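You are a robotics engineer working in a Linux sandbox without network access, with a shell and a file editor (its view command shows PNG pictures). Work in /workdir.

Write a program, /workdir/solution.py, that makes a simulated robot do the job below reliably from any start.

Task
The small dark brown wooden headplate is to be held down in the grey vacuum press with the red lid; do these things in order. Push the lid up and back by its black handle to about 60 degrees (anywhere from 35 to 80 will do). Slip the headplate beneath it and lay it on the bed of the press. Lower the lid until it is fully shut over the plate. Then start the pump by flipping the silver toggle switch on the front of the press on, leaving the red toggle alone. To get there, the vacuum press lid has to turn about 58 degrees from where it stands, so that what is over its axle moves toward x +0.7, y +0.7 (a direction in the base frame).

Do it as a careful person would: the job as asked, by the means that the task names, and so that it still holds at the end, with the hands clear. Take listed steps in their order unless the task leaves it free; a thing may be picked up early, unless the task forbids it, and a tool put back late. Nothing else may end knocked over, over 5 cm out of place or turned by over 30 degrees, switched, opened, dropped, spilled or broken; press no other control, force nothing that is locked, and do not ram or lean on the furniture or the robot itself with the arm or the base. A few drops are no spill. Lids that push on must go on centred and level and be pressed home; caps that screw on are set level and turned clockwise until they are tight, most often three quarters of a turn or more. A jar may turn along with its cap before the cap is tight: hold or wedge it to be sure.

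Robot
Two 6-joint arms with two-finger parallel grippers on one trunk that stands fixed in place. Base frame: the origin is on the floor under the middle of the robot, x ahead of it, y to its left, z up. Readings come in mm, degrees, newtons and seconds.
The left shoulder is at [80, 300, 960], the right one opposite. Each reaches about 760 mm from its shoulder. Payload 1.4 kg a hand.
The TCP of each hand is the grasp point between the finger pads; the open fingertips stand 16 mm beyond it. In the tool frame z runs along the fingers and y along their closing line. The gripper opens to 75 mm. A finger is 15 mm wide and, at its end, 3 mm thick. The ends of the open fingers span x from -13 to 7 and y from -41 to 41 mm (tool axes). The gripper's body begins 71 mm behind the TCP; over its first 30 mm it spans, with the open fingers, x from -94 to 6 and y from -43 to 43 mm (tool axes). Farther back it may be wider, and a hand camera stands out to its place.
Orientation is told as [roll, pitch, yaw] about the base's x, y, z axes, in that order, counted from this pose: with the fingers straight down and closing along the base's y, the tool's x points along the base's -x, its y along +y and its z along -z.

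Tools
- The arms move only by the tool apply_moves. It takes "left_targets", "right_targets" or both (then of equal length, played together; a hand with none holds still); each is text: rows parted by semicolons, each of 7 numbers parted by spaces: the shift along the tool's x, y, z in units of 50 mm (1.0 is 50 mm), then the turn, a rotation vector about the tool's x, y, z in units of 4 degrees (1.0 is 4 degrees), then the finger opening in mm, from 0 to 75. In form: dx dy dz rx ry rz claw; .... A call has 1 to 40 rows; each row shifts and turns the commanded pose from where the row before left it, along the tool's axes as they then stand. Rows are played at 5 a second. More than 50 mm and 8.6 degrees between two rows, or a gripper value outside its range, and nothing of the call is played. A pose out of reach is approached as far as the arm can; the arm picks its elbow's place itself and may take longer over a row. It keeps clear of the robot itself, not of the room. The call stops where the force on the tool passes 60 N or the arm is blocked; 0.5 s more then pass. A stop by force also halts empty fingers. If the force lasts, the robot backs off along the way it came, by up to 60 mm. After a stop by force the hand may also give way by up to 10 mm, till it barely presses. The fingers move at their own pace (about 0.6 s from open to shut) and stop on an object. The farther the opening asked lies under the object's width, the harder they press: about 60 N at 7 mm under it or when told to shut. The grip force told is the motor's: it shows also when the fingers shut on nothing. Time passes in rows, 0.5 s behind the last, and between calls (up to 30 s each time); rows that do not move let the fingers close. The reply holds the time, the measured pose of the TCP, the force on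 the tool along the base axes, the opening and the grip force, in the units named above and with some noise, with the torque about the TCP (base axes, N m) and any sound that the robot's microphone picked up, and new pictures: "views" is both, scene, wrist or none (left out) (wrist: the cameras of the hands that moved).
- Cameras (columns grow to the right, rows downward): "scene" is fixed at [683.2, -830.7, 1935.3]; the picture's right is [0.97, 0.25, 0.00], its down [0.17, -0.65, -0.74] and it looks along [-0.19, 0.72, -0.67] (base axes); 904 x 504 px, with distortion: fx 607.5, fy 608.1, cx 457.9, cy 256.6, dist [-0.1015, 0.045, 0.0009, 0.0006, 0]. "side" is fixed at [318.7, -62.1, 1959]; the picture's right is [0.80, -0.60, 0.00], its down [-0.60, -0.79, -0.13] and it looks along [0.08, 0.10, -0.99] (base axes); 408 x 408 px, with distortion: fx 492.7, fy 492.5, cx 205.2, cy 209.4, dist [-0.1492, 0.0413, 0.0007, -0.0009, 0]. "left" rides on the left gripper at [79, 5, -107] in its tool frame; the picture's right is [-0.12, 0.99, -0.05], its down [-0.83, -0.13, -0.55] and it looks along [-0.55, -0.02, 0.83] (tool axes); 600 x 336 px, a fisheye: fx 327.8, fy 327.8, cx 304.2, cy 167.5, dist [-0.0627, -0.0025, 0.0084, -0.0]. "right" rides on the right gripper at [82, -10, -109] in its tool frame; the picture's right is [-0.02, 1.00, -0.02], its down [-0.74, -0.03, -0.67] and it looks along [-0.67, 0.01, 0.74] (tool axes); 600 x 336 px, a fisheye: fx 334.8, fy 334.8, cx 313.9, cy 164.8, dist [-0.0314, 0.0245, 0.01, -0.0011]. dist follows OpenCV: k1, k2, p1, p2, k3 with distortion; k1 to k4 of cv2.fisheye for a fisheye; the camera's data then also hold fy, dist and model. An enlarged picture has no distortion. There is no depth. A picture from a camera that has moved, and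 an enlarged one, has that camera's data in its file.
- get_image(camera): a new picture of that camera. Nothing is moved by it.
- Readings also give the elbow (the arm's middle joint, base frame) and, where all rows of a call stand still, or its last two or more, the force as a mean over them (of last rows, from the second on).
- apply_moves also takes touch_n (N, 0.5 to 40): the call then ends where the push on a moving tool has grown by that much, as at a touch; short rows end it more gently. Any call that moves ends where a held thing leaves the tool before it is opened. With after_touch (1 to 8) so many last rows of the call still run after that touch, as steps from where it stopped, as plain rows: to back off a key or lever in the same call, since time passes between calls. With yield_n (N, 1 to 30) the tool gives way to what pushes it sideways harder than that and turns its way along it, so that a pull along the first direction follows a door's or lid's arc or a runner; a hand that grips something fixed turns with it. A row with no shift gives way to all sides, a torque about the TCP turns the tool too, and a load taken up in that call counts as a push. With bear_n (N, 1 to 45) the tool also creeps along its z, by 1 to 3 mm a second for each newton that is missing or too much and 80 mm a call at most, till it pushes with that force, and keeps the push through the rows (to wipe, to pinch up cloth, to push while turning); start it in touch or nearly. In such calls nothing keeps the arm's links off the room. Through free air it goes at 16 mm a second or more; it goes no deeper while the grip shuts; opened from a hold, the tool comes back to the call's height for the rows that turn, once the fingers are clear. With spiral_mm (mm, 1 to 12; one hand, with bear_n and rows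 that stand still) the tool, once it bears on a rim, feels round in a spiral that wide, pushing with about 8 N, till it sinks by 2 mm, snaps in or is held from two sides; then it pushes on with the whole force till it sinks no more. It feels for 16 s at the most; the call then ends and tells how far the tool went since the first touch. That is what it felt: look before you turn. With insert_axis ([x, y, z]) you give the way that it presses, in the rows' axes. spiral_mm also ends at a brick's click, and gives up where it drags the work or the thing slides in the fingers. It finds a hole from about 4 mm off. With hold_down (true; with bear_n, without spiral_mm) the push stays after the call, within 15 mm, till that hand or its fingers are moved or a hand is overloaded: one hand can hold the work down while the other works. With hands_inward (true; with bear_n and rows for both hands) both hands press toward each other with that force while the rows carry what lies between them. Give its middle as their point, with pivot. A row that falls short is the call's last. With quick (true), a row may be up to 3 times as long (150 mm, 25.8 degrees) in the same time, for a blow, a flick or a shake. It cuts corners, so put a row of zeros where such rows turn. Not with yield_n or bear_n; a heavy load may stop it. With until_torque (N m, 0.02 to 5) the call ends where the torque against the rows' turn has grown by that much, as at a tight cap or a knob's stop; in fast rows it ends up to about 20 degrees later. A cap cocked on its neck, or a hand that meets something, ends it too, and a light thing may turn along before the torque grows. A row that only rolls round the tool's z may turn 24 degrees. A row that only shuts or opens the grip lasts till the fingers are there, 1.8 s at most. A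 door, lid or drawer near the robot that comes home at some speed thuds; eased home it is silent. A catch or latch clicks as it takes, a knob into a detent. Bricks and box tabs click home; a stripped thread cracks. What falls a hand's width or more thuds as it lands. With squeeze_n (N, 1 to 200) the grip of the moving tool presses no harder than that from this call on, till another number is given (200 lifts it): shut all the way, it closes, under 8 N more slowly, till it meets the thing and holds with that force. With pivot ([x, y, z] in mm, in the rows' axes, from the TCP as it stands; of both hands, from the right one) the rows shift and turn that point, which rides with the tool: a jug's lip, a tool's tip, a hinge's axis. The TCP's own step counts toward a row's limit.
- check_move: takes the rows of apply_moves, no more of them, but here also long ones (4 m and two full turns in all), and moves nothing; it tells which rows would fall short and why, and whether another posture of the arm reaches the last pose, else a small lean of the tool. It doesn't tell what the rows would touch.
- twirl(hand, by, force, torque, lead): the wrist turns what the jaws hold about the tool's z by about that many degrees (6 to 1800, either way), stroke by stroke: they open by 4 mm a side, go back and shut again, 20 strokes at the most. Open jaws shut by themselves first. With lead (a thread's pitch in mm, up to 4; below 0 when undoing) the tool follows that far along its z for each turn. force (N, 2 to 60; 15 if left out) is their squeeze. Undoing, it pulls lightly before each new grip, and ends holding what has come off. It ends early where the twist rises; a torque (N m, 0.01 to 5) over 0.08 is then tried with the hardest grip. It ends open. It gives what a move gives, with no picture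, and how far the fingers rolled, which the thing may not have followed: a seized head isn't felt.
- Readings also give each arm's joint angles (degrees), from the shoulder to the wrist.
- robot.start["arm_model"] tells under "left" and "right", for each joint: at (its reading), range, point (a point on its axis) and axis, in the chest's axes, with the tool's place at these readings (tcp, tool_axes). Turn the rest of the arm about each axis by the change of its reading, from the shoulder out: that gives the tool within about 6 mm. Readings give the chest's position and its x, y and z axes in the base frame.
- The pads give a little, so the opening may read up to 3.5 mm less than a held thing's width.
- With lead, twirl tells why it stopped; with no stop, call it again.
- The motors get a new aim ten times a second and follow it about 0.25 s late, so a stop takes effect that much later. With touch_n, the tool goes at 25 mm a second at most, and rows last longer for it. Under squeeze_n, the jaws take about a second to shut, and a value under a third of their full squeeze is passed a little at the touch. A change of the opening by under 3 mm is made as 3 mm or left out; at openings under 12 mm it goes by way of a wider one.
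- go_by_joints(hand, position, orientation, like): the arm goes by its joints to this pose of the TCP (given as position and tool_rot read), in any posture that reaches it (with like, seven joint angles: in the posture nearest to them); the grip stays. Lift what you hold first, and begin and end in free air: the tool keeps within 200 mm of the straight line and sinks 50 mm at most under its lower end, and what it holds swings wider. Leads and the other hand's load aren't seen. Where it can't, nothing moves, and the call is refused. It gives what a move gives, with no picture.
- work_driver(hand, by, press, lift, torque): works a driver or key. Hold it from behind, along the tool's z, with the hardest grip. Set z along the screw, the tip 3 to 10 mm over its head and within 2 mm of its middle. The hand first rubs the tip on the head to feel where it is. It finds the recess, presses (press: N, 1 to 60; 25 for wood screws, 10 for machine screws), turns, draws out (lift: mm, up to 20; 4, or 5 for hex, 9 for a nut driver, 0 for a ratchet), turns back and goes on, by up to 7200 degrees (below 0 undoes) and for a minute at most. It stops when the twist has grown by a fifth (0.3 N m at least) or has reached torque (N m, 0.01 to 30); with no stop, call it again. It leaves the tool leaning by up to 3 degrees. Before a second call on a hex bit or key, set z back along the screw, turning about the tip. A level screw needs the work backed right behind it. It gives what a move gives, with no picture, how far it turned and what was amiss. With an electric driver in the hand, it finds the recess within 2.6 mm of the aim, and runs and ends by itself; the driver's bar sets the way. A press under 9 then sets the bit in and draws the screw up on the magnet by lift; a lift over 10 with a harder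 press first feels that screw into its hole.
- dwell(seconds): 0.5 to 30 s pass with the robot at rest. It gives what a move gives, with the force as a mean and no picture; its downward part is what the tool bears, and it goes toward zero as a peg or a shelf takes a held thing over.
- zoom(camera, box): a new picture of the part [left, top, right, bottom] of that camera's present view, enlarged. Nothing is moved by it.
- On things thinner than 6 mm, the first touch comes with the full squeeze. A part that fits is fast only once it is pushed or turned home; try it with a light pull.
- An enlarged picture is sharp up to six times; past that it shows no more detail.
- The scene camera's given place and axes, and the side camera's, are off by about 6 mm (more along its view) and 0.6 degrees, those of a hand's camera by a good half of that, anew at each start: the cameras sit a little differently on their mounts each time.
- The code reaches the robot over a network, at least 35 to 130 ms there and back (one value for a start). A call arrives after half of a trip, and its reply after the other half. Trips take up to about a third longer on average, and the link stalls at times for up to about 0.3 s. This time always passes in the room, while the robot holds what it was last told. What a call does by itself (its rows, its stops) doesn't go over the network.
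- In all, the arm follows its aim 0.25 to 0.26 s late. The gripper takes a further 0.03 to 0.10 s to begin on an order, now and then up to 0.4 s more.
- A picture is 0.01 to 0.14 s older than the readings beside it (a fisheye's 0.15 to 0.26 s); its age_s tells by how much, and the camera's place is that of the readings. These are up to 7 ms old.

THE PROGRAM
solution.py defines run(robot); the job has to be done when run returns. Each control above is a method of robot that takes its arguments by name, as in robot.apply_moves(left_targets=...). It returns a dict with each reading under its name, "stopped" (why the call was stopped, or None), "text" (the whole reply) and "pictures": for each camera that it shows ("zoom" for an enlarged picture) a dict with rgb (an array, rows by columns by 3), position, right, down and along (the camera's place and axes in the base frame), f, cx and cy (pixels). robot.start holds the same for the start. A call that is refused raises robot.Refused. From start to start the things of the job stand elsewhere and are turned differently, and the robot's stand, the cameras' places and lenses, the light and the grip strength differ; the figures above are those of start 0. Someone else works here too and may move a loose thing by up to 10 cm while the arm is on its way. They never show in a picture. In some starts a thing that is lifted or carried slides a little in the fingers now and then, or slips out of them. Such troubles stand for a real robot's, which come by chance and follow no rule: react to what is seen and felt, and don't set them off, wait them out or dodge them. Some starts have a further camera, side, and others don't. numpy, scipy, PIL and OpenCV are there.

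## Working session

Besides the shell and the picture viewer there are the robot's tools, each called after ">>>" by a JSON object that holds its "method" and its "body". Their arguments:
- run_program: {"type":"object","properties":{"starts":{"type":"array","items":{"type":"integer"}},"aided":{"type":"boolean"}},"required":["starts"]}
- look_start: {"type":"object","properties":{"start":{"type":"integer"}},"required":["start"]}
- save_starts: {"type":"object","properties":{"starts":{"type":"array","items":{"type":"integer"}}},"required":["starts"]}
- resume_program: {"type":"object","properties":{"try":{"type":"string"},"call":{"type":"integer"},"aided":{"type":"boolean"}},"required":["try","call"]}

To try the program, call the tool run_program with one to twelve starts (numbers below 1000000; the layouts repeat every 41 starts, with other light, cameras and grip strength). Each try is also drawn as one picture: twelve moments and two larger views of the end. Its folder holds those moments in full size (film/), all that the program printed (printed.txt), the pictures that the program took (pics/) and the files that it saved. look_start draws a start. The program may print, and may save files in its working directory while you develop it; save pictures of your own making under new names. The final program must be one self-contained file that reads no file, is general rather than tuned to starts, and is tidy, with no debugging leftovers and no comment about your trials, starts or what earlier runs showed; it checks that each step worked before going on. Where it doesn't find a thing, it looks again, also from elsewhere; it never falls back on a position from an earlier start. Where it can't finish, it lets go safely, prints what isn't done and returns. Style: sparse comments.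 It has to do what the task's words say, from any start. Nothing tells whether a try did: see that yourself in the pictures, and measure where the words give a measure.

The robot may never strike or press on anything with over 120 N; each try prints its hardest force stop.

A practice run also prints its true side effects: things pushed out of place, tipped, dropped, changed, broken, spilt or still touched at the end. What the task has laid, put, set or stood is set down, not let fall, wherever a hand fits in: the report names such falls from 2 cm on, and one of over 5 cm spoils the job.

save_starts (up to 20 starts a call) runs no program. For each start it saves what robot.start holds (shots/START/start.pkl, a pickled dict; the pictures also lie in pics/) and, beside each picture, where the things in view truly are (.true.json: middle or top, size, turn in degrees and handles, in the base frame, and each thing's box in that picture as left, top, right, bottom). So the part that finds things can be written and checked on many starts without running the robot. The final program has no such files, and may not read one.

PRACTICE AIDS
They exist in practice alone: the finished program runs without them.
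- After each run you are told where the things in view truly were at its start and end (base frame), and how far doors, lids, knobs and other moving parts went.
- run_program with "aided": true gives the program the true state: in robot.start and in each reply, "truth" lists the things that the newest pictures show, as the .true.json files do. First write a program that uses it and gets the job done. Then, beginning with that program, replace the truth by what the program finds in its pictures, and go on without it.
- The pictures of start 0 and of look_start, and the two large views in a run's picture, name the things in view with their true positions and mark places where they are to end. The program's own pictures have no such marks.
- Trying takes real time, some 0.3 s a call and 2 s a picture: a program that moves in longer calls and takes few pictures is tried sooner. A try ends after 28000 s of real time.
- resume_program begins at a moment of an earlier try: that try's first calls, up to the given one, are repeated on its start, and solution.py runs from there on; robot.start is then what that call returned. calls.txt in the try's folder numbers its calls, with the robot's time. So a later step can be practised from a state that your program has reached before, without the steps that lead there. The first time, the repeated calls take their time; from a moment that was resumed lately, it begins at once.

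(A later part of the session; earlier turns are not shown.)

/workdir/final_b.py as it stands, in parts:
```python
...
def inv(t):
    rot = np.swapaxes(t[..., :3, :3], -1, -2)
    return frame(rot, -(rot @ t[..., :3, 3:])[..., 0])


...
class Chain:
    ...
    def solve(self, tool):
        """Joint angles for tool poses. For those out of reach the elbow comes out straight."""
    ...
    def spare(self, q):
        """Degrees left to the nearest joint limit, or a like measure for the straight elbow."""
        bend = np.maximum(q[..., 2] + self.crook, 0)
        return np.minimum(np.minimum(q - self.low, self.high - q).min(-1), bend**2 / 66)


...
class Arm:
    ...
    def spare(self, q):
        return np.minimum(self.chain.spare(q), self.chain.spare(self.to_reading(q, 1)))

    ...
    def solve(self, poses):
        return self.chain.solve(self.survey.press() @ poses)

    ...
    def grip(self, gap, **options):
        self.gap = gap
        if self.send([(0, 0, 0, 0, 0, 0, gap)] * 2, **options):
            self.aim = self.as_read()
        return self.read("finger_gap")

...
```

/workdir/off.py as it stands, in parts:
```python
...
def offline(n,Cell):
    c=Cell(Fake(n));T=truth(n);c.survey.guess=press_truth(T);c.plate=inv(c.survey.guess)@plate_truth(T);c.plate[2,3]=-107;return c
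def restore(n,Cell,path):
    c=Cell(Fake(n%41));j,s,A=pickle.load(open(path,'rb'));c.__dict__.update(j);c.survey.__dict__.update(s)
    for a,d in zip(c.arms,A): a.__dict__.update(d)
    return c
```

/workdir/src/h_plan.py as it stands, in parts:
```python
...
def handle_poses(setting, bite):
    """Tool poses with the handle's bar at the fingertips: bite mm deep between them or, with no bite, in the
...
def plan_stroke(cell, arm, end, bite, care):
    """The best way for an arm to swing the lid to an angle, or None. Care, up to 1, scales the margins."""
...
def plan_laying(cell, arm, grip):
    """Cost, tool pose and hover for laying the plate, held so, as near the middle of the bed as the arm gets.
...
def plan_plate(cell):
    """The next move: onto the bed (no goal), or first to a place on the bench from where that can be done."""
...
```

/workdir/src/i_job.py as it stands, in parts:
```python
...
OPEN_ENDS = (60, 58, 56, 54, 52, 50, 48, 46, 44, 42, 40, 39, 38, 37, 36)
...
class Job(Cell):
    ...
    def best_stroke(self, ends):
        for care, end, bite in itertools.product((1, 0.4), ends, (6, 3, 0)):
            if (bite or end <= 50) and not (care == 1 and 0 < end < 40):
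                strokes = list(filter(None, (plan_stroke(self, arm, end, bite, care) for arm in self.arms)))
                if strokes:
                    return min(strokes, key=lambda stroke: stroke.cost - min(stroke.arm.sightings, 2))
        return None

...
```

>>> {"method": "run_program", "body": {"starts": [209,213], "aided": true}}

```text
start 209: the program ran to its end; ended at 322 s after 187 calls; force stops 0; side effects: none; picture: runs/043_start209/film.png
truly, at the start (base frame, mm): vacuum press lid middle [768.0, 1.0, 1001.0], turned to -0.0 degrees (shut 0.0, open 95.0); walnut headplate middle [668.0, 274.0, 863.0], turned -62.0 degrees; vacuum press bed top [770.0, 2.0, 970.0], turned -51.0 degrees; vacuum press pump switch middle [573.0, 10.0, 901.0], turned to -0.0 degrees (shut 0.0, open 50.0); vacuum press vent valve middle [624.0, -52.0, 901.0], turned to -0.0 degrees (shut 0.0, open 50.0)
truly, at the end (base frame, mm): vacuum press lid middle [793.0, 21.0, 1082.0], turned to 40.4 degrees (shut 0.0, open 95.0); walnut headplate middle [736.0, 22.0, 977.0], turned 29.0 degrees; vacuum press bed top [770.0, 2.0, 970.0], turned -51.0 degrees; vacuum press pump switch middle [573.0, 10.0, 901.0], turned to -0.0 degrees (shut 0.0, open 50.0)
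truly, parts that move: vacuum press lid turns from 0 (shut) to 95 (open) degrees: -0 at the start, -0 to 40.4 on the way, 40.4 at the end; vacuum press pump switch turns from 0 (shut) to 50 (open) degrees: -0 at the start, -0 to -0 on the way, -0 at the end; vacuum press vent valve turns from 0 (shut) to 50 (open) degrees: -0 at the start, -0 to -0 on the way, -0 at the end; vacuum press diaphragm slides from 0 (shut) to 20 (open) mm: -0 at the start, -0 to -0 on the way, -0 at the end
Not done: the lid is not shut.

start 213: the program ran to its end; ended at 578 s after 330 calls; force stops 0; side effects: none; picture: runs/043_start213/film.png
truly, at the start (base frame, mm): vacuum press lid middle [808.0, 291.0, 1004.0], turned to -0.0 degrees (shut 0.0, open 95.0); walnut headplate middle [690.0, 562.0, 866.0], turned 115.0 degrees; vacuum press bed top [809.0, 293.0, 973.0], turned -44.0 degrees; vacuum press pump switch middle [613.0, 277.0, 904.0], turned to -0.0 degrees (shut 0.0, open 50.0); vacuum press vent valve middle [670.0, 221.0, 904.0], turned to -0.0 degrees (shut 0.0, open 50.0)
truly, at the end (base frame, mm): vacuum press lid middle [808.0, 291.0, 1004.0], turned to 0.0 degrees (shut 0.0, open 95.0); walnut headplate middle [751.0, 333.0, 980.0], turned -143.0 degrees; vacuum press bed top [809.0, 293.0, 973.0], turned -44.0 degrees; vacuum press pump switch middle [613.0, 277.0, 918.0], turned to 50.0 degrees (shut 0.0, open 50.0)
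truly, parts that move: vacuum press lid turns from 0 (shut) to 95 (open) degrees: -0 at the start, -0 to 38.8 on the way, 0 at the end; vacuum press pump switch turns from 0 (shut) to 50 (open) degrees: -0 at the start, -0 to 50 on the way, 50 at the end; vacuum press vent valve turns from 0 (shut) to 50 (open) degrees: -0 at the start, -0 to -0 on the way, -0 at the end; vacuum press diaphragm slides from 0 (shut) to 20 (open) mm: -0 at the start, -0 to -0 on the way, -0 at the end
Done: the headplate is in the shut press and the pump is on.
```

```bash
cd /workdir && grep -n "stroke\|_LID\|look" runs/043_start209/dbg.txt | sed -e "s/array//g; s/  */ /g" | cut -c1-200 | head -60; echo; grep -n "stroke\|_LID" runs/043_start213/dbg.txt | cut -c1-200; ls runs/043_start209/*.pkl runs/043_start213/*.pkl; ls *.py; cat t58.py
```

```text
2: 3 0.0 look side lid -0.2/0.4 [lid -0.0 sw -0 pl [ 91.9 275.3 -107. ] -101]
4: 4 0.0 look scene lid -0.0/0.4 [lid -0.0 sw -0 pl [ 91.9 275.3 -107. ] -101]
6: 6 8.4 OPEN_LID cpu 5 [lid -0.0 sw -0 pl [ 91.9 275.3 -107. ] -101]
8: 7 8.4 look side lid -0.1/0.4 [lid -0.0 sw -0 pl [ 91.9 275.3 -107. ] -101]
10: 8 8.4 look scene lid -0.0/0.4 [lid -0.0 sw -0 pl [ 91.9 275.3 -107. ] -101]
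11: 8 8.4 stroke right [ -0. 8. -17. -15. 90.] [ 39. 8. 3. -25. 90.] 10.3
16: 12 21.0 look right lid -0.0/0.4 ('jump', ([ 6.2, -2.7, -6.2]), ([ 0. , 0. , 0. , 0.8, -0.5, -3.1])) [lid -0.0 sw -0 pl [ 91.9 275.3 -107. ] -101]
20: 15 25.5 look right lid -0.0/0.4 ('jump', ([ 0. , -2.4, 1.1]), ([-0. , -0.1, 0.1, 1.1, -0.7, -3.4])) [lid -0.0 sw -0 pl [ 91.9 275.3 -107. ] -101]
21: 15 25.5 stroke right [ -0. 16. -12. -20. 90.] [ 40. 16. 3. -20. 90.] 10.7
26: 21 42.1 look right lid 0.0/0.4 ('jump', ([-0.9, -0.2, -0.4]), ([-0. , 0. , 0.1, 1. , -0.9, -3.5])) [lid -0.0 sw -0 pl [ 91.9 275.3 -107. ] -101]
29: 27 46.8 look right lid -0.0/0.4 ('jump', ([-0.1, 0.2, 0.1]), ([-0. , 0. , 0.1, 1. , -0.9, -3.5])) [lid -0.0 sw -0 pl [ 91.9 275.3 -107. ] -101]
36: 38 55.8 look right lid 0.0/0.4 ('jump', ([ 0.4, 0.4, -0.3]), ([-0. , 0. , 0.2, 1. , -0.9, -3.6])) [lid -0.0 sw -0 pl [ 91.9 275.3 -107. ] -101]
39: 43 59.8 look right lid -0.0/0.4 ('jump', ([0. , 0.5, 0.3]), ([-0. , 0. , 0.2, 0.9, -0.9, -3.5])) [lid -0.0 sw -0 pl [ 91.9 275.3 -107. ] -101]
76: 78 116.5 look right lid 40.6/0.4 ('jump', ([ 3.1, -1.9, -1.5]), ([-0. , -0. , 0.5, 0.9, 0. , -4.4])) [lid 40.4 sw -0 pl [ 91.9 275.3 -107. ] -101]
77: 78 116.5 OPEN_LID cpu 13 [lid 40.4 sw -0 pl [ 91.9 275.3 -107. ] -101]
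79: 79 116.5 look side lid 40.5/0.4 [lid 40.4 sw -0 pl [ 91.9 275.3 -107. ] -101]
81: 80 116.5 look scene lid 40.9/0.4 [lid 40.4 sw -0 pl [ 91.9 275.3 -107. ] -101]
82: 80 116.5 stroke None
85: 81 116.5 look side lid 40.6/0.4 [lid 40.4 sw -0 pl [ 91.9 275.3 -107. ] -101]
87: 82 116.5 look scene lid 40.9/0.4 [lid 40.4 sw -0 pl [ 91.9 275.3 -107. ] -101]
90: 85 131.2 look side lid 40.6/0.4 [lid 40.4 sw -0 pl [ 91.9 275.3 -107. ] -101]
99: 88 148.1 look left lid 40.6/0.4 ('jump', ([ 0.2, 5.1, -0.5]), ([ 0. , -0.1, 0. , -0.3, -0.4, 1.9])) [lid 40.4 sw -0 pl [ 91.9 275.3 -107. ] -101]
103: 91 152.4 look left lid 40.6/0.4 ('jump', ([ 1.2, -1.4, -1. ]), ([ 0. , 0.2, 0.1, -0.2, -0.4, 2.3])) [lid 40.4 sw -0 pl [ 91.9 275.3 -107. ] -101]
106: 92 152.4 look side lid 40.6/0.4 [lid 40.4 sw -0 pl [ 91.9 275.3 -107. ] -101]
108: 93 152.4 look scene lid 41.0/0.4 [lid 40.4 sw -0 pl [ 91.9 275.3 -107. ] -101]
111: 96 163.2 look side lid 40.6/0.4 [lid 40.4 sw -0 pl [ 91.9 275.3 -107. ] -101]
125:102 185.8 look left lid 40.6/0.4 ('jump', ([0.2, 0.2, 0.2]), ([ 0. , 0.2, 0.1, -0.2, -0.4, 2.3])) [lid 40.4 sw -0 pl [ 91.9 275.3 -107. ] -101]
134:106 190.2 look left lid 40.6/0.4 ('jump', ([ 0.9, -0.2, -0. ]), ([ 0. , 0.5, 0.3, -0.1, -0.1, 2. ])) [lid 40.4 sw -0 pl [ 91.9 275.3 -107. ] -101]
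156:130 223.6 look side lid 40.6/0.4 [lid 40.4 sw -0 pl [ -78.1 289.2 -107. ] -42]
158:131 223.6 look scene lid 41.0/0.4 [lid 40.4 sw -0 pl [ -78.1 289.2 -107. ] -42]
161:133 233.2 look side lid 40.7/0.4 [lid 40.4 sw -0 pl [ -78.1 289.2 -107. ] -42]
174:139 258.5 look right lid 40.7/0.4 ('jump', ([-2.7, 8.8, -0.2]), ([ 0. , 0.2, -0.6, 0.4, -0.6, -4.8])) [lid 40.4 sw -0 pl [ -78.1 289.2 -107. ] -42]
182:142 261.9 look right lid 40.7/0.4 ('jump', ([0.1, 0.2, 0. ]), ([ 0. , -0.1, -0.6, 0.4, -0.6, -4.9])) [lid 40.4 sw -0 pl [ -78.1 289.2 -107. ] -42]
204:167 299.4 look side lid 40.7/0.4 [lid 40.4 sw -0 pl [-13.6 36.6 7. ] -10]
206:168 299.4 look scene lid 41.0/0.4 [lid 40.4 sw -0 pl [-13.6 36.6 7. ] -10]
209:171 311.7 look side lid 40.7/0.4 [lid 40.4 sw -0 pl [-13.6 36.6 7. ] -10]
214:171 311.7 SHUT_LID cpu 52 [lid 40.4 sw -0 pl [-13.6 36.6 7. ] -10]
216:172 311.7 look side lid 40.7/0.4 [lid 40.4 sw -0 pl [-13.6 36.6 7. ] -10]
218:173 311.7 look scene lid 41.0/0.4 [lid 40.4 sw -0 pl [-13.6 36.6 7. ] -10]
219:173 311.7 stroke None
220:173 311.7 SHUT_LID cpu 53 [lid 40.4 sw -0 pl [-13.6 36.6 7. ] -10]
222:174 311.7 look side lid 40.7/0.4 [lid 40.4 sw -0 pl [-13.6 36.6 7. ] -10]
224:175 311.7 look scene lid 41.0/0.4 [lid 40.4 sw -0 pl [-13.6 36.6 7. ] -10]
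225:175 311.7 stroke None
226:175 311.7 SHUT_LID cpu 54 [lid 40.4 sw -0 pl [-13.6 36.6 7. ] -10]
228:176 311.7 look side lid 40.7/0.4 [lid 40.4 sw -0 pl [-13.6 36.6 7. ] -10]
230:177 311.7 look scene lid 41.0/0.4 [lid 40.4 sw -0 pl [-13.6 36.6 7. ] -10]
231:177 311.7 stroke None
232:177 311.7 SHUT_LID cpu 55 [lid 40.4 sw -0 pl [-13.6 36.6 7. ] -10]
234:178 311.7 look side lid 40.7/0.4 [lid 40.4 sw -0 pl [-13.6 36.6 7. ] -10]
236:179 311.7 look scene lid 41.0/0.4 [lid 40.4 sw -0 pl [-13.6 36.6 7. ] -10]
237:179 311.7 stroke None
238:179 311.7 SHUT_LID cpu 56 [lid 40.4 sw -0 pl [-13.6 36.6 7. ] -10]
240:180 311.7 look side lid 40.7/0.4 [lid 40.4 sw -0 pl [-13.6 36.6 7. ] -10]
242:181 311.7 look scene lid 41.0/0.4 [lid 40.4 sw -0 pl [-13.6 36.6 7. ] -10]
243:181 311.7 stroke None
244:181 311.7 SHUT_LID cpu 57 [lid 40.4 sw -0 pl [-13.6 36.6 7. ] -10]
246:182 311.7 look side lid 40.8/0.4 [lid 40.4 sw -0 pl [-13.6 36.6 7. ] -10]
248:183 311.7 look scene lid 41.0/0.4 [lid 40.4 sw -0 pl [-13.6 36.6 7. ] -10]
249:183 311.7 stroke None

6:  6   8.4 OPEN_LID cpu 4  [lid -0.0 sw -0 pl [ 110.2  272.5 -107. ] 69]
11:  8   8.4  stroke left [ -0.1  16.   -6.  -15.   90. ] [ 40.  16.   9. -45.  90.] 14.2
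21: 15  25.9  stroke left [ -0.   8.  -6. -20.  90.] [ 39.   8.   9. -50.  90.] 12.9
62: 57  99.0 OPEN_LID cpu 10  [lid 38.7 sw -0 pl [ 110.2  272.5 -107. ] 69]
67: 59  99.0  stroke None
283:228 430.1 SHUT_LID cpu 63  [lid 38.7 sw -0 pl [-11.5  69.1   7. ] 171]
288:230 430.1  stroke left [ 39.3   8.    9.  -50.   90. ] [  0.   8.  -1. -20.  90.] 13.1
343:299 531.8 SHUT_LID cpu 66  [lid -0.0 sw -0 pl [-11.5  69.1   7. ] 171]
runs/043_start209/s008.pkl
runs/043_start209/s015.pkl
runs/043_start209/s080.pkl
runs/043_start209/s091.pkl
runs/043_start209/s129.pkl
runs/043_start209/s166.pkl
runs/043_start209/s173.pkl
runs/043_start209/s175.pkl
runs/043_start209/s177.pkl
runs/043_start209/s179.pkl
runs/043_start209/s181.pkl
runs/043_start209/s183.pkl
runs/043_start209/s185.pkl
runs/043_start209/s187.pkl
runs/043_start213/s008.pkl
runs/043_start213/s015.pkl
runs/043_start213/s059.pkl
runs/043_start213/s104.pkl
runs/043_start213/s146.pkl
runs/043_start213/s182.pkl
runs/043_start213/s222.pkl
runs/043_start213/s230.pkl
runs/043_start213/s328.pkl
build.py
dev.py
e1.py
ed.py
final_a.py
final_b.py
mont.py
off.py
solution.py
t1.py
t10.py
t11.py
t12.py
t13.py
t14.py
t15.py
t16.py
t17.py
t18.py
t19.py
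t2.py
t20.py
t21.py
t22.py
t23.py
t24.py
t25.py
t26.py
t27.py
t28.py
t29.py
t3.py
t30.py
t31.py
t32.py
t33.py
t34.py
t35.py
t36.py
t37.py
t38.py
t39.py
t4.py
t40.py
t41.py
t42.py
t43.py
t44.py
t45.py
t46.py
t47.py
t48.py
t49.py
t5.py
t50.py
t51.py
t52.py
t53.py
t54.py
t55.py
t56.py
t57.py
t58.py
t59.py
t6.py
t60.py
t61.py
t62.py
t7.py
t8.py
t9.py
tab.py
import re,glob
for f in sorted(glob.glob('runs/*/dbg.txt')):
    L=open(f).read().split('\n');t0=None;last=None;n=0;was=''
    for l in L:
        m=re.match(r' *\d+ +([\d.]+) +grip \(0,\) (\S+)',l)
        if m and float(m[2])>50: t0=float(m[1]);n+=1;was=last
        p=re.search(r'pl (\[.*?\] \S+)\]',l)
        if p: last=p[1]
        if 'grip (75' in l: t0=None
        if t0 and 'BACK_OFF' in l and re.search(r' (-10[678]|[678])\. ?\]',last): print(f[5:-8],'grip',n,'after %.1f s'%(float(l.split()[1])-t0),was,'->',last);t0=None
```

```bash
cd /workdir && cat off.py; grep -l "s%03d\|\.pkl" t5*.py t6*.py; cat t62.py; cat t18.py; ls shots | tr '\n' ' '
```

```text
from dev import *
import time
class Fake:
    def __init__(s,n): s.start=start(n)
def offline(n,Cell):
    c=Cell(Fake(n));T=truth(n);c.survey.guess=press_truth(T);c.plate=inv(c.survey.guess)@plate_truth(T);c.plate[2,3]=-107;return c
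def restore(n,Cell,path):
    c=Cell(Fake(n%41));j,s,A=pickle.load(open(path,'rb'));c.__dict__.update(j);c.survey.__dict__.update(s)
    for a,d in zip(c.arms,A): a.__dict__.update(d)
    return c
t5.py
t52.py
t53.py
t54.py
t55.py
t6.py
t61.py
from off import *
from h_plan import *
LID={4:40,8:40,20:49,23:49,24:48,1:49,40:47.6,38:49.7,31:51,27:47}
for s in map(int,sys.argv[1:]):
    c=offline(s,Cell);c.lid=LID.get(s,53)
    for arm in c.arms:
        rows=[]
        for g in GRIPS[:len(GRIPS)//2]:
            cost,p,h=plan_laying(c,arm,g)
            rows.append(' . ' if p is None else '%2d%s'%(np.hypot(*(p@inv(g))[:2,3]),' ' if h is HOVER else 'L'))
        rows=np.array(rows).reshape(8,-1)
        if (rows!=' . ').any():
            print(s,arm.hand)
            for r in rows:
                if (r!=' . ').any(): print('   ',' '.join(r[7:]))
from off import *
from h_plan import *
LID={4:40,8:40,20:49,23:49,24:49,1:49,40:47.6,38:49.7,31:51}
for s in map(int,sys.argv[1:]):
    c=offline(s,Cell);o=[s];c.lid=LID.get(s,53)
    for i in range(7):
        t=time.time();m=plan_plate(c)
        if m is None: o+=['NONE'];break
        o+=['|',round(m.cost,1),m.arm.hand[0],('shove' if carry(m.grip,FINGER_OUTLINE[2:8])[:,2].min()<5.5 else 'DRAG')+' p%.0f %s'%(np.degrees(np.arcsin(-m.grip[2,2])),m.shove[:2].round()) if m.shove is not None else 'lean %.0f'%np.degrees(np.arccos(-m.grip[2,2])),'t%.1f'%(time.time()-t)]
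        if m.goal is None: o+=[(plan_laying(c,m.arm,m.grip)[1]@inv(m.grip))[:3,3].round()];break
        o+=[(m.goal-c.plate)[:2,3].round(),round(heading(inv(c.plate)@m.goal))];c.plate=m.goal
    print(*o,flush=True)
0 1 10 11 12 13 14 15 16 17 18 19 2 20 21 22 23 24 25 26 27 28 29 3 30 31 32 33 34 35 36 37 38 39 4 40 5 6 7 8 9 
```

```bash
cd /workdir && ./lg 043 209 43 45; echo; ./lg 043 213 228 70
```

```text
 43 59.8 look right lid -0.0/0.4 ('jump', ([0. , 0.5, 0.3]), ([-0. , 0. , 0.2, 0.9, -0.9, -3.5])) [lid -0.0 sw -0 pl [91.9 275.3 -107.] -101]
 45 61.7 settle [-127.9 24.7 62.1] miss [0.6 -1.3 1. 0. 0.2 -0.1]
 46 62.9 line [-120.1 21.8 63.7] miss [-0.8 -0.6 -1.8 0.2 -0.1 -0.2] [lid 0.0 sw -0 pl [91.9 275.3 -107.] -101]
 47 63.8 grip (5.5,) 6.2
 48 64.6 push [2. 0. 0.] at [-121.6 23.4 63.1] off [0.2 1.2 0.2] F [-8.3 0.8 -0.2] 6.4 [lid -0.0 sw -0 pl [91.9 275.3 -107.] -101]
 49 66.3 push [4.4 -0. -0.9] at [-121.2 23.6 62.3] off [-0.4 1.4 -3.9] F [-14.9 3. 1.1] 6.4 [lid -0.0 sw -0 pl [91.9 275.3 -107.] -101]
 50 67.7 push [4.5 0. -0.3] at [-121.3 23.6 62.6] off [-0.4 1.4 -1.6] F [-13.4 2.3 0.1] 6.4 [lid -0.0 sw -0 pl [91.9 275.3 -107.] -101]
 51 68.8 push [4.6 0. 0.3] at [-121.3 23.6 62.8] off [-0.5 1.4 -2.1] F [-16.4 3.1 0.5] 6.4 [lid 0.0 sw -0 pl [91.9 275.3 -107.] -101]
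 52 70.0 push [4.8 0. 1.] at [-121.4 23.3 63.4] off [-0.5 1.2 -1.5] F [-14.7 3.5 -0.5] 6.2 [lid 0.0 sw -0 pl [91.9 275.3 -107.] -101]
 53 71.2 push [4.9 0. 1.7] at [-121.4 23.4 63.8] off [-0.6 1.3 -1.7] F [-17.3 3.3 -1.8] 6.2 [lid 0.0 sw -0 pl [91.9 275.3 -107.] -101]
 54 72.5 push [5.1 0. 2.5] at [-121.4 23.7 64.8] off [-0.6 1.6 -1.4] F [-12.6 2.3 -3.2] 6.2 [lid 0.0 sw -0 pl [91.9 275.3 -107.] -101]
 55 73.3 push [5.1 0. 2.5] at [-121.4 23.8 64.8] off [-0.5 1.6 -2.1] F [-12.6 2.1 -3.6] 6.2 [lid 0.0 sw -0 pl [91.9 275.3 -107.] -101]
 56 74.7 push [5.2 0. 3.4] at [-120.8 23.5 68.1] off [0.2 1.3 1.2] F [-12.1 0.8 -2.7] 6.2 [lid 0.9 sw -0 pl [91.9 275.3 -107.] -101]
 57 76.2 push [5.3 0. 3.1] at [-119.7 23.1 72.1] off [0.2 0.9 -0.6] F [-12.9 2.2 -3.9] 6.2 [lid 1.9 sw -0 pl [91.9 275.3 -107.] -101]
 58 77.8 push [5.4 0. 2.8] at [-118.2 23.4 79.4] off [-0.2 1.3 -1.7] F [-11.6 1.3 -5.] 6.2 [lid 3.7 sw -0 pl [91.9 275.3 -107.] -101]
 59 79.1 push [5.5 0. 2.4] at [-114.3 23.4 94.] off [0.6 1.3 1.4] F [-11.6 1.6 -4.4] 6.2 [lid 7.4 sw -0 pl [91.9 275.3 -107.] -101]
 60 80.9 push [5.5 0. 1.8] at [-109.6 23.6 107.7] off [1. 1.4 2.] F [-10.7 0.8 -3.7] 6.2 [lid 10.9 sw -0 pl [91.9 275.3 -107.] -101]
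 61 82.8 push [5.4 0. 1.1] at [-105.5 23.9 119.2] off [0.1 1.8 0.6] F [-10.2 0.7 -3.4] 6.2 [lid 13.9 sw -0 pl [91.9 275.3 -107.] -101]
 62 84.6 push [5.3 0. 0.5] at [-99.1 23.5 131.9] off [1.1 1.3 1.2] F [-11.3 1.3 -1.5] 6.2 [lid 17.5 sw -0 pl [91.9 275.3 -107.] -101]
 63 86.6 push [5.2 0. -0.1] at [-92. 23.8 144.] off [1.9 1.6 1.8] F [-16.1 3.2 -1.4] 5.9 [lid 21.0 sw -0 pl [91.9 275.3 -107.] -101]
 64 88.9 push [4.9 0. -0.7] at [-86.4 23.9 154.] off [0.1 1.8 0.] F [-11.5 1. 0.6] 5.9 [lid 23.8 sw -0 pl [91.9 275.3 -107.] -101]
 65 91.1 push [4.7 0. -1.2] at [-80.2 23.9 163.] off [-1.2 1.7 -1.7] F [-14.5 2.6 -0.4] 5.9 [lid 26.4 sw -0 pl [91.9 275.3 -107.] -101]
 66 93.3 push [4.7 0. -1.4] at [-73.4 23.9 172.4] off [-1.2 1.8 -1.1] F [-14.8 2.8 -0.] 5.9 [lid 29.3 sw -0 pl [91.9 275.3 -107.] -101]
 67 95.6 push [4.6 0. -1.6] at [-66. 24.1 180.8] off [-1.4 2. -1.7] F [-13.5 2.3 -0.3] 5.9 [lid 32.1 sw -0 pl [91.9 275.3 -107.] -101]
 68 98.4 push [4.6 0. -1.8] at [-57.6 24.2 189.8] off [-0.7 2. -0.8] F [-19.2 5. -3.1] 6.2 [lid 35.2 sw -0 pl [91.9 275.3 -107.] -101]
 69 101.9 push [4.4 0. -2.1] at [-50.1 24.3 197.] off [-1.7 2.1 -1.7] F [-13.6 2.8 0.2] 5.9 [lid 37.7 sw -0 pl [91.9 275.3 -107.] -101]
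 70 104.7 push [4.7 0. -1.9] at [-46.2 24.1 200.6] off [-0.8 2. -0.6] F [-13.7 1.9 0.1] 5.9 [lid 38.9 sw -0 pl [91.9 275.3 -107.] -101]
 71 107.7 push [4.8 0. -1.8] at [-45. 24. 201.9] off [-1.1 1.8 -0.5] F [-13.8 2.1 -1.1] 6.2 [lid 39.4 sw -0 pl [91.9 275.3 -107.] -101]
 72 109.4 push [4.9 0. -1.7] at [-44.1 24. 202.5] off [-0.7 1.9 -0.4] F [-11. 1.9 0.2] 6.2 [lid 39.6 sw -0 pl [91.9 275.3 -107.] -101]
 73 111.2 push [5. 0. -1.6] at [-44.1 24.1 202.6] off [-1.2 2. -0.7] F [-8.6 0.5 0.7] 5.9 [lid 39.6 sw -0 pl [91.9 275.3 -107.] -101]
 74 112.4 push [5.7 0. -1.1] at [-42.1 24.4 204.9] off [0.7 2.3 1.6] F [6.1 -3.9 6.1] 5.9 [lid 40.3 sw -0 pl [91.9 275.3 -107.] -101]
 75 113.8 push [0. 0. 2.] at [-43.4 20.5 207.7] off [-1.3 -3.9 2.8] F [-12.8 3. -5.2] 6.4 [lid 40.4 sw -0 pl [91.9 275.3 -107.] -101]
 76 115.4 out [-70.1 37.7 240.8] [lid 40.4 sw -0 pl [91.9 275.3 -107.] -101]
 78 116.5 look right lid 40.6/0.4 ('jump', ([3.1, -1.9, -1.5]), ([-0. , -0. , 0.5, 0.9, 0. , -4.4])) [lid 40.4 sw -0 pl [91.9 275.3 -107.] -101]
 78 116.5 OPEN_LID cpu 13 [lid 40.4 sw -0 pl [91.9 275.3 -107.] -101]
 79 116.5 look side lid 40.5/0.4 [lid 40.4 sw -0 pl [91.9 275.3 -107.] -101]
 80 116.5 look scene lid 40.9/0.4 [lid 40.4 sw -0 pl [91.9 275.3 -107.] -101]
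 80 116.5 stroke None
 80 116.5 LOAD_PLATE cpu 14 [lid 40.4 sw -0 pl [91.9 275.3 -107.] -101]
 81 116.5 look side lid 40.6/0.4 [lid 40.4 sw -0 pl [91.9 275.3 -107.] -101]
 82 116.5 look scene lid 40.9/0.4 [lid 40.4 sw -0 pl [91.9 275.3 -107.] -101]
 84 131.2 travel right [-593.7 94.4 113.2] [1. -30. 105. 75. 0. 1.] [lid 40.4 sw -0 pl [91.9 275.3 -107.] -101]
 85 131.2 look side lid 40.6/0.4 [lid 40.4 sw -0 pl [91.9 275.3 -107.] -101]
 85 131.2 plate True (([92.3, 275.2, -107.]), 79.0) [lid 40.4 sw -0 pl [91.9 275.3 -107.] -101]
 85 131.2 plan (8.7, 'left', ([7.6, -0. , 8.1]), ([-1. , 0. , -0.3]), (([-100., 278., -107.]), 169), (None,))

228 430.1 look scene lid 39.3/0.4 [lid 38.7 sw -0 pl [-11.5 69.1 7.] 171]
228 430.1 plate True (([-12.1, 69.6, 7.]), -9.1) [lid 38.7 sw -0 pl [-11.5 69.1 7.] 171]
228 430.1 SHUT_LID cpu 63 [lid 38.7 sw -0 pl [-11.5 69.1 7.] 171]
229 430.1 look side lid 38.9/0.4 [lid 38.7 sw -0 pl [-11.5 69.1 7.] 171]
230 430.1 look scene lid 39.3/0.4 [lid 38.7 sw -0 pl [-11.5 69.1 7.] 171]
230 430.1 stroke left [39.3 8. 9. -50. 90.] [0. 8. -1. -20. 90.] 13.1
231 436.9 grip (5.5,) 5.9
233 447.4 travel left [-63. 48.4 234.1] [-6. 41. 44. 10. -2. 83.] [lid 38.7 sw -0 pl [-11.5 69.1 7.] 171]
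234 448.2 settle [-62.5 45.8 233.9] miss [-0.2 -2.5 0.4 0.2 -0.3 -0.4]
236 449.3 look left lid 38.8/0.4 ('jump', ([1.8, 1.5, 0.6]), ([0.2, 0.8, -0. , -4.6, -1.2, -7.2])) [lid 38.7 sw -0 pl [-11.5 69.1 7.] 171]
242 455.0 settle [-56.4 36.6 213.4] miss [0.4 -2.8 0.7 0.5 0.1 0.1]
244 456.1 look left lid 38.8/0.4 ('jump', ([0.3, -0.3, -0.6]), ([0.2, 0.9, -0. , -4.7, -1.2, -7.3])) [lid 38.7 sw -0 pl [-11.5 69.1 7.] 171]
253 464.1 settle [-49.6 28.6 203.4] miss [-0. -2.3 0.9 0.1 -0. 0.1]
254 465.4 line [-44.3 22.1 202.5] miss [0.7 4.2 -3.4 -0.3 0. -0.2] [lid 38.7 sw -0 pl [-11.5 69.1 7.] 171]
255 466.6 push [0. 0. 2.] at [-45. 25. 221.] off [0.2 -0.1 14.] F [-5.6 6. -4.8] 5.9 [lid 38.7 sw -0 pl [-11.5 69.1 7.] 171]
256 468.0 out [-63.7 47.1 253.5] [lid 38.7 sw -0 pl [-11.5 69.1 7.] 171]
259 470.7 settle [-63.9 45.8 232.6] miss [-0.4 1. -0.6 -0.1 -0.2 0.1]
261 471.8 look left lid 38.8/0.4 ('jump', ([-0.3, -0.2, 0.2]), ([0.2, 0.9, -0. , -4.8, -1.2, -7.3])) [lid 38.7 sw -0 pl [-11.5 69.1 7.] 171]
262 473.4 settle [-56.4 36.6 213.4] miss [-0. 1.2 -1. -0.1 -0. 0.]
264 474.4 look left lid 39.1/0.4 ('jump', ([-0.1, 0.4, 0.4]), ([0.1, 0.9, 0. , -4.8, -1.1, -7.3])) [lid 38.7 sw -0 pl [-11.5 69.1 7.] 171]
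265 475.8 settle [-48.8 28.6 204.1] miss [-0.6 0.6 -0.8 -0. 0.2 0.1]
266 477.3 line [-43.5 22.1 203.2] miss [-0.6 1.8 -1.9 0.1 0.1 -0.1] [lid 38.8 sw -0 pl [-11.5 69.1 7.] 171]
267 478.3 grip (5.5,) 5.9
268 479.1 push [1.8 0. -1.] at [-43.7 23.9 204.6] off [1.2 0.7 -0.6] F [1.7 -4.2 3.5] 5.9 [lid 38.8 sw -0 pl [-11.5 69.1 7.] 171]
269 482.5 push [3.7 -0. -4.] at [-42.6 24.6 202.] off [3.1 1.8 -0.4] F [-1.9 -2.4 6.9] 5.5 [lid 38.8 sw -0 pl [-11.5 69.1 7.] 171]
270 483.5 push [3.3 0. -4.4] at [-42.7 23.6 201.2] off [2.3 0.8 -0.3] F [-7.5 6.5 2.9] 5.5 [lid 38.8 sw -0 pl [-11.5 69.1 7.] 171]
271 484.7 push [2.9 -0. -4.8] at [-42.8 23.9 201.4] off [2.1 1.2 1.] F [-10.5 7.4 2.1] 5.5 [lid 38.8 sw -0 pl [-11.5 69.1 7.] 171]
272 486.0 push [2.4 -0. -5.3] at [-43.3 23.4 200.8] off [1.3 0.7 0.6] F [-8. 6.7 3.4] 5.5 [lid 38.6 sw -0 pl [-11.5 69.1 7.] 171]
273 487.2 push [2.3 -0. -5.4] at [-43.4 23.6 200.4] off [1.6 0.9 0.8] F [-3.6 -0.3 8.1] 5.5 [lid 38.6 sw -0 pl [-11.5 69.1 7.] 171]
274 488.4 push [1.8 -0. -5.9] at [-44.3 23.1 199.7] off [0.5 0.4 0.3] F [-10.5 8.5 3.4] 5.5 [lid 38.4 sw -0 pl [-11.5 69.1 7.] 171]
275 490.2 push [1.8 0. -5.9] at [-44.4 23.1 199.6] off [1.8 0.5 1.5] F [-2.3 -0. 8.3] 5.5 [lid 38.3 sw -0 pl [-11.5 69.1 7.] 171]
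276 491.6 push [1.1 0. -6.5] at [-45.4 22.8 198.8] off [0.4 0.1 0.3] F [-8.6 8.7 2.] 5.5 [lid 38.2 sw -0 pl [-11.5 69.1 7.] 171]
277 493.5 push [1.2 0. -6.5] at [-46.2 22.8 198.4] off [0.9 0.3 1.2] F [-2. -1.5 8.5] 5.5 [lid 37.9 sw -0 pl [-11.5 69.1 7.] 171]
278 494.9 push [0.5 -0. -7.1] at [-48.8 22.5 195.7] off [-1.1 -0. -1.2] F [-6.3 4.4 5.9] 5.5 [lid 37.0 sw -0 pl [-11.5 69.1 7.] 171]
279 497.7 push [0.9 0. -6.9] at [-51.4 22. 193.1] off [0.4 -0.2 0.2] F [-2.8 0.1 9.6] 5.5 [lid 36.1 sw -0 pl [-11.5 69.1 7.] 171]
280 500.1 push [1.1 -0. -6.9] at [-56.3 22.2 189.2] off [-0. 0.2 0.9] F [-1.4 -1.6 9.1] 5.5 [lid 34.5 sw -0 pl [-11.5 69.1 7.] 171]
281 502.3 push [1.5 0. -6.7] at [-65.5 21.6 179.3] off [-0.8 0.2 -0.4] F [-4.1 -1. 8.7] 5.5 [lid 31.0 sw -0 pl [-11.5 69.1 7.] 171]
282 504.3 push [2.1 -0. -6.4] at [-74.7 21.3 168.5] off [-1.3 0.6 -1.1] F [-4.9 -1. 7.9] 5.5 [lid 27.3 sw -0 pl [-11.5 69.1 7.] 171]
283 506.4 push [2.6 0. -6.] at [-83.3 20.6 156.7] off [-1.9 0.6 -2.2] F [-6.3 0.6 7.2] 5.5 [lid 23.6 sw -0 pl [-11.5 69.1 7.] 171]
284 508.4 push [3.2 0. -5.5] at [-91.5 20.1 143.7] off [-2.4 0.9 -3.6] F [-8.1 3.1 6.4] 5.5 [lid 19.6 sw -0 pl [-11.5 69.1 7.] 171]
285 510.4 push [3.8 0. -4.7] at [-97.8 19.7 131.4] off [-1.8 1.2 -3.7] F [-6.5 2.2 5.3] 5.5 [lid 16.2 sw -0 pl [-11.5 69.1 7.] 171]
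286 512.2 push [4.3 -0. -4.] at [-103.7 18.7 118.5] off [-2. 1. -4.7] F [-7.7 1.9 3.8] 5.9 [lid 12.7 sw -0 pl [-11.5 69.1 7.] 171]
287 514.4 push [4.7 -0. -3.2] at [-108. 18.4 107.5] off [-0.9 1.5 -2.8] F [-12.3 10.5 2.3] 5.9 [lid 9.9 sw -0 pl [-11.5 69.1 7.] 171]
288 516.2 push [5. -0. -2.5] at [-112.3 17.6 93.7] off [-1.4 1.4 -5.3] F [-8.9 5.1 1.4] 5.9 [lid 6.3 sw -0 pl [-11.5 69.1 7.] 171]
289 518.4 push [5.2 0. -1.7] at [-114.3 17. 86.5] off [-0.4 1.4 -2.1] F [-9.7 7.7 1.6] 5.9 [lid 4.5 sw -0 pl [-11.5 69.1 7.] 171]
290 520.2 push [5.4 -0. -1.3] at [-115.2 16.7 83.4] off [0.2 1.6 0.8] F [-8.3 7.5 0.9] 5.9 [lid 3.7 sw -0 pl [-11.5 69.1 7.] 171]
291 521.6 push [5.4 -0. -1.1] at [-116.3 16.4 78.8] off [0.1 1.5 0.5] F [-9.2 7.8 0.7] 5.9 [lid 2.6 sw -0 pl [-11.5 69.1 7.] 171]
292 522.8 push [5.4 0. -1.] at [-116.3 16.2 78.6] off [0.7 1.6 3.5] F [-8.4 3.4 2.2] 5.9 [lid 2.6 sw -0 pl [-11.5 69.1 7.] 171]
293 524.0 push [5.3 0. -1.6] at [-116.5 16.3 75.4] off [0.2 1.5 -0.9] F [-6.6 2.7 1.9] 5.9 [lid 1.9 sw -0 pl [-11.5 69.1 7.] 171]
294 525.7 TEXT ['heard: thud']
294 525.7 push [5.3 0. -1.4] at [-118. 15.8 70.] off [-0.8 1.2 -3.3] F [-9.6 7. 0.9] 5.9 [lid 0.4 sw -0 pl [-11.5 69.1 7.] 171]
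295 528.5 push [5.1 0. -2.9] at [-118.3 15.7 67.3] off [3.1 1.6 -0.3] F [-3.6 -1.9 3.6] 5.9 [lid -0.0 sw -0 pl [-11.5 69.1 7.] 171]
296 529.5 push [0. 0. 0.] at [-119.3 15.1 67.] off [-1. -0.7 -0.3] F [-2.6 7.2 -0.5] 5.9 [lid -0.0 sw -0 pl [-11.5 69.1 7.] 171]
297 530.7 out [-144.9 28.3 50.5] [lid -0.0 sw -0 pl [-11.5 69.1 7.] 171]
299 531.8 look left lid -0.0/0.4 ('jump', ([-1.1, -0.2, -0.1]), ([0.1, 0.9, -0. , -4.8, -1.3, -7.2])) [lid -0.0 sw -0 pl [-11.5 69.1 7.] 171]
299 531.8 SHUT_LID cpu 66 [lid -0.0 sw -0 pl [-11.5 69.1 7.] 171]
300 531.8 look side lid -0.1/0.4 [lid -0.0 sw -0 pl [-11.5 69.1 7.] 171]
301 531.8 look scene lid -0.1/0.4 [lid -0.0 sw -0 pl [-11.5 69.1 7.] 171]
301 531.8 START_PUMP cpu 67 [lid -0.0 sw -0 pl [-11.5 69.1 7.] 171]
302 534.5 grip (0,) 0.0
303 538.0 travel left [-195.1 134.2 -87.4] [-25. 55. 89. -24. -73. 55.] [lid -0.0 sw -0 pl [-11.5 69.1 7.] 171]
304 538.9 settle [-195.2 133.7 -89.4] miss [-0.3 -0.5 -0.4 0.2 -0.1 0.]
306 540.0 look left lid -0.0/0.4 ('jump', ([0.5, -1.2, -2.7]), ([0.2, 0.9, -0.1, -4.7, -1.2, -7.3])) [lid -0.0 sw -0 pl [-11.5 69.1 7.] 171]
307 541.5 settle [-175.2 133.7 -89.4] miss [1.5 -0.4 -0.2 -0.2 0.2 0.4]
309 542.6 look left lid -0.0/0.4 ('jump', ([-1.8, -2.1, 0.6]), ([0.5, 0.7, 0.1, -5. , -1.1, -7.1])) [lid -0.0 sw -0 pl [-11.5 69.1 7.] 171]
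310 545.0 settle [-160.2 133.7 -87.4] miss [-0.7 1.4 -0.3 -0.1 0.1 -0.2]
312 547.1 push [0. 0. 0.] at [-161. 135. -84.1] off [-0.8 1.4 -2.7] F [-0.6 -0.5 -2.5] 0.0 [lid -0.0 sw -0 pl [-11.5 69.1 7.] 171]
313 548.1 push [0. 0. -0.2] at [-160.8 134.9 -82.2] off [-0.1 1.2 -4.1] F [0.3 0.3 -3.1] 0.0 [lid -0.0 sw -0 pl [-11.5 69.1 7.] 171]
314 549.1 push [-0.1 0. 0.5] at [-161. 134.8 -81.9] off [-0.3 1.1 -3.8] F [-0.2 -0.2 -3.5] 0.0 [lid -0.0 sw 0 pl [-11.5 69.1 7.] 171]
315 550.1 push [-0.2 0. 1.2] at [-161. 135.1 -82.] off [-0.6 1.5 -1.8] F [-1.2 1.7 -2.6] 0.0 [lid -0.0 sw 0 pl [-11.5 69.1 7.] 171]
```

```bash
cd /workdir && cat > t63.py <<'E'
from off import *
from h_plan import *
np.set_printoptions(precision=1,suppress=True,linewidth=200)
for n,f in ((209,'s015'),(209,'s080'),(209,'s173'),(213,'s015'),(213,'s230')):
    c=restore(n,Cell,f'runs/043_start{n}/{f}.pkl');print(n,f,round(c.lid,1))
    for lid in (38,39,40,41,42,43,44):
        c.lid=lid;o=[]
        for care in (1,.4,.2,0.02):
            S=[s for arm in c.arms for b in (6,3,0) if (s:=plan_stroke(c,arm,0,b,care))]
            s=min(S,key=lambda s:s.cost,default=None)
            o.append('-' if s is None else '%s%d %s sp%.1f'%(s.arm.hand[0],s.bite,s.first[1:],s.arm.spare(s.arm.solve(handle_poses(s.first,s.bite)))))
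        print('  ',lid,*o,sep=' | ',flush=True)
E
python t63.py
```

```text
209 s015 -0.0
   | 38 | r0 [  8.   3.   5. -90.] sp5.2 | r0 [  8.   3.   0. -90.] sp6.3 | r0 [  8.   0.   5. -90.] sp10.1 | r0 [  8.   0.   0. -90.] sp11.1
   | 39 | r0 [ 16.   6. -30.  90.] sp2.5 | r0 [  8.   3.   0. -90.] sp3.4 | r0 [  8.   3.   0. -90.] sp3.4 | r0 [  8.   3.   0. -90.] sp3.4
   | 40 | - | r0 [ 16.   3. -20.  90.] sp1.8 | r0 [  8.   3.   0. -90.] sp0.6 | r0 [  8.   3.   0. -90.] sp0.6
   | 41 | - | - | - | -
   | 42 | - | - | - | -
   | 43 | - | - | - | -
   | 44 | - | - | - | -
209 s080 40.9
   | 38 | r0 [  8.   3.   5. -90.] sp5.1 | r0 [  8.   3.   0. -90.] sp6.2 | r0 [  8.   0.   5. -90.] sp10.0 | r0 [  8.   0.   0. -90.] sp11.0
   | 39 | r0 [ 16.   6. -30.  90.] sp2.4 | r0 [  8.   3.   0. -90.] sp3.4 | r0 [  8.   3.   0. -90.] sp3.4 | r0 [  8.   3.   0. -90.] sp3.4
   | 40 | - | r0 [ 16.   3. -20.  90.] sp1.7 | r0 [  8.   3.   0. -90.] sp0.5 | r0 [  8.   3.   0. -90.] sp0.5
   | 41 | - | - | - | -
   | 42 | - | - | - | -
   | 43 | - | - | - | -
   | 44 | - | - | - | -
209 s173 41.0
   | 38 | r0 [  8.   3.   5. -90.] sp4.8 | r0 [  8.   3.   0. -90.] sp6.1 | r0 [  8.   0.   5. -90.] sp9.8 | r0 [  8.   0.   0. -90.] sp10.9
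   | 39 | r0 [ 16.   6. -30.  90.] sp2.3 | r0 [  8.   3.   0. -90.] sp3.2 | r0 [  8.   3.   0. -90.] sp3.2 | r0 [  8.   3.   0. -90.] sp3.2
   | 40 | - | r0 [ 16.   3. -20.  90.] sp1.4 | r0 [ 16.   3. -20.  90.] sp1.4 | r0 [  8.   3.   0. -90.] sp0.2
   | 41 | - | - | - | -
   | 42 | - | - | - | -
   | 43 | - | - | - | -
   | 44 | - | - | - | -
213 s015 -0.0
   | 38 | l0 [ 16.  12. -50.  90.] sp2.5 | l0 [  8.   9. -50.  90.] sp2.9 | l0 [  8.  12. -50.  90.] sp0.3 | l0 [  8.  12. -50.  90.] sp0.3
   | 39 | - | l0 [  8.   9. -50.  90.] sp1.6 | l0 [  8.   9. -50.  90.] sp1.6 | l0 [  8.   9. -50.  90.] sp1.6
   | 40 | - | - | l0 [ 16.   9. -45.  90.] sp0.3 | l0 [  8.   9. -50.  90.] sp0.5
   | 41 | - | - | - | -
   | 42 | - | - | - | -
   | 43 | - | - | - | -
   | 44 | - | - | - | -
213 s230 39.3
   | 38 | l0 [ 16.  12. -50.  90.] sp3.1 | l0 [  8.  12. -50.  90.] sp0.7 | l0 [  8.  12. -50.  90.] sp0.7 | l0 [  8.  12. -50.  90.] sp0.7
   | 39 | l0 [ 16.  12. -50.  90.] sp1.8 | l0 [  8.   9. -50.  90.] sp2.2 | l0 [  8.   9. -50.  90.] sp2.2 | l0 [  8.   9. -50.  90.] sp2.2
   | 40 | - | l0 [ 16.   9. -45.  90.] sp0.7 | l0 [ 16.  12. -50.  90.] sp0.6 | l0 [  8.   9. -50.  90.] sp0.9
   | 41 | - | - | - | -
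   | 42 | - | - | - | -
   | 43 | - | - | - | -
   | 44 | - | - | - | -
```

```bash
cd /workdir && nproc && cat > t64.py <<'E'
from off import *
from i_job import *
np.set_printoptions(precision=1,suppress=True,linewidth=200)
for n in map(int,sys.argv[1:]):
    c=offline(n,Job)
    for a in c.arms: a.sightings=2
    s=c.best_stroke(OPEN_ENDS);end=s.last[0];o=[]
    for d in (0,.7,1.4,2,3,4,6):
        c.lid=end+d;t=c.best_stroke([0]);o.append('-' if t is None else '%s%d'%(t.arm.hand[0],t.bite))
    print(n,s.arm.hand[0],s.bite,end,*o,flush=True)
E
seq 0 40 | OMP_NUM_THREADS=1 OPENBLAS_NUM_THREADS=1 xargs -P 4 -n 3 python t64.py | sort -n
```

```text
2
0 l 3 52.0 l3 l3 l3 l0 l0 l0 l0
1 l 3 52.0 l3 l0 l0 l0 l0 l0 -
2 r 3 56.0 r3 r3 r0 r0 r0 r0 -
3 l 3 56.0 l3 l3 l0 l0 l0 l0 -
4 r 0 40.0 r0 - - - - - -
5 l 6 60.0 l6 l6 l6 l6 l3 l3 l0
6 l 3 60.0 l3 l3 l3 l3 l0 l0 l0
7 r 3 52.0 r3 r0 r0 r0 r0 r0 -
8 l 0 40.0 l0 l0 l0 - - - -
9 r 3 52.0 r3 r3 r0 r0 r0 r0 -
10 r 3 56.0 r3 r3 r0 r0 r0 r0 -
11 r 3 52.0 r3 r3 r3 r0 r0 r0 r0
12 r 3 54.0 r3 r3 r0 r0 r0 r0 r0
13 r 3 54.0 r3 r3 r3 r0 r0 r0 r0
14 r 3 50.0 r3 r3 r0 r0 r0 r0 -
15 l 6 60.0 l6 l6 l3 l3 l0 l0 l0
16 l 3 58.0 l3 l3 l3 l0 l0 l0 -
17 r 3 56.0 r3 r3 r0 r0 r0 r0 -
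18 r 3 54.0 r3 r0 r0 r0 r0 r0 -
19 l 3 54.0 l3 l3 l3 l0 l0 l0 l0
20 r 0 50.0 r0 r0 r0 r0 - - -
21 r 3 52.0 r3 r3 r3 r0 r0 r0 r0
22 r 3 54.0 r3 r0 r0 r0 r0 r0 -
23 r 0 50.0 r0 r0 r0 r0 - - -
24 l 0 48.0 l0 l0 l0 l0 l0 - -
25 r 3 58.0 r3 r3 r3 r0 r0 r0 r0
26 r 3 52.0 r3 r3 r3 r0 r0 r0 r0
27 r 3 56.0 r3 r3 r0 r0 r0 r0 -
28 r 3 52.0 r3 r3 r3 r0 r0 r0 r0
29 l 3 56.0 l3 l0 l0 l0 l0 l0 l0
30 r 3 52.0 r3 r3 r3 r0 r0 r0 r0
31 l 3 52.0 l3 l3 l0 l0 l0 l0 -
32 r 3 56.0 r3 r0 r0 r0 r0 r0 -
33 r 3 52.0 r3 r0 r0 r0 r0 r0 -
34 r 3 54.0 r3 r3 r3 r0 r0 r0 r0
35 r 3 52.0 r3 r3 r3 r0 r0 r0 r0
36 r 3 54.0 r3 r3 r3 r0 r0 r0 r0
37 r 3 58.0 r3 r3 r0 r0 r0 r0 r0
38 l 3 52.0 l3 l3 l3 r0 r0 r0 l0Traceback (most recent call last):
  File "/workdir/t64.py", line 5, in <module>
    c=offline(n,Job)
  File "/workdir/off.py", line 6, in offline
    c=Cell(Fake(n));T=truth(n);c.survey.guess=press_truth(T);c.plate=inv(c.survey.guess)@plate_truth(T);c.plate[2,3]=-107;return c
                                              ~~~~~~~~~~~^^^
  File "/workdir/dev.py", line 11, in press_truth
    L=T['vacuum press lid'];B=T['vacuum press bed'];S=T['vacuum press pump switch'];V=T['vacuum press vent valve']
                                                                                      ~^^^^^^^^^^^^^^^^^^^^^^^^^^^
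KeyError: 'vacuum press vent valve'
```

```bash
cd /workdir && cat > t65.py <<'E'
from off import *
from h_plan import *
s=int(sys.argv[1])
for lid in map(float,sys.argv[2:]):
    c=offline(s,Cell);o=[s,lid];c.lid=lid
    for i in range(7):
        t=time.time();m=plan_plate(c)
        if m is None: o+=['NONE'];break
        o+=['|',round(m.cost,1),m.arm.hand[0],'shove' if m.shove is not None else 'lean %.0f'%np.degrees(np.arccos(-m.grip[2,2]))]
        if m.goal is None:
            k,p,h=plan_laying(c,m.arm,m.grip);o+=[round(k,1),(p@inv(m.grip))[:3,3].round(),h[2,3]];break
        c.plate=m.goal
    print(*o,flush=True)
E
export OMP_NUM_THREADS=1 OPENBLAS_NUM_THREADS=1; (python t65.py 4 36 37 38 & python t65.py 4 39 40 41 & python t65.py 8 36 37 38 & python t65.py 8 39 40 41; wait) | sort
```

```text
4 36.0 | 8.7 l lean 72 | -0.0 r lean 80 17.2 [-24.  18.  20.] 16.0
4 37.0 | 8.7 l lean 72 | 0.0 r lean 80 15.7 [12. 36. 14.] 16.0
4 38.0 | 8.6 l lean 72 | 0.0 r lean 72 15.4 [-12.  36.  14.] 16.0
4 39.0 | 8.6 l lean 72 | 0.0 r lean 72 15.2 [-12.  36.  14.] 16.0
4 40.0 | 8.6 l lean 72 | 0.0 r lean 72 15.2 [-12.  36.  14.] 16.0
4 41.0 | 8.6 l lean 72 | 0.0 r lean 72 15.2 [-12.  36.  14.] 16.0
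8 36.0 | 33.2 l shove | 23.9 l shove | 6.3 l lean 24 | -0.0 l lean 80 23.8 [-12.  36.  21.] 16.0
8 37.0 | 33.2 l shove | 23.9 l shove | 6.3 l lean 24 | -0.0 l lean 80 23.4 [-12.  36.  21.] 16.0
8 38.0 | 33.2 l shove | 23.9 l shove | 6.2 l lean 24 | -0.0 l lean 72 19.5 [-12.  72.  14.] 16.0
8 39.0 | 33.2 l shove | 23.9 l shove | 6.2 l lean 24 | -0.0 l lean 72 19.3 [-12.  72.  14.] 16.0
8 40.0 | 33.2 l shove | 23.9 l shove | 6.2 l lean 24 | -0.0 l lean 72 19.3 [-12.  72.  14.] 16.0
8 41.0 | 33.2 l shove | 20.3 l shove | 4.7 l lean 56 23.3 [-0. 72. 20.] 16.0
```

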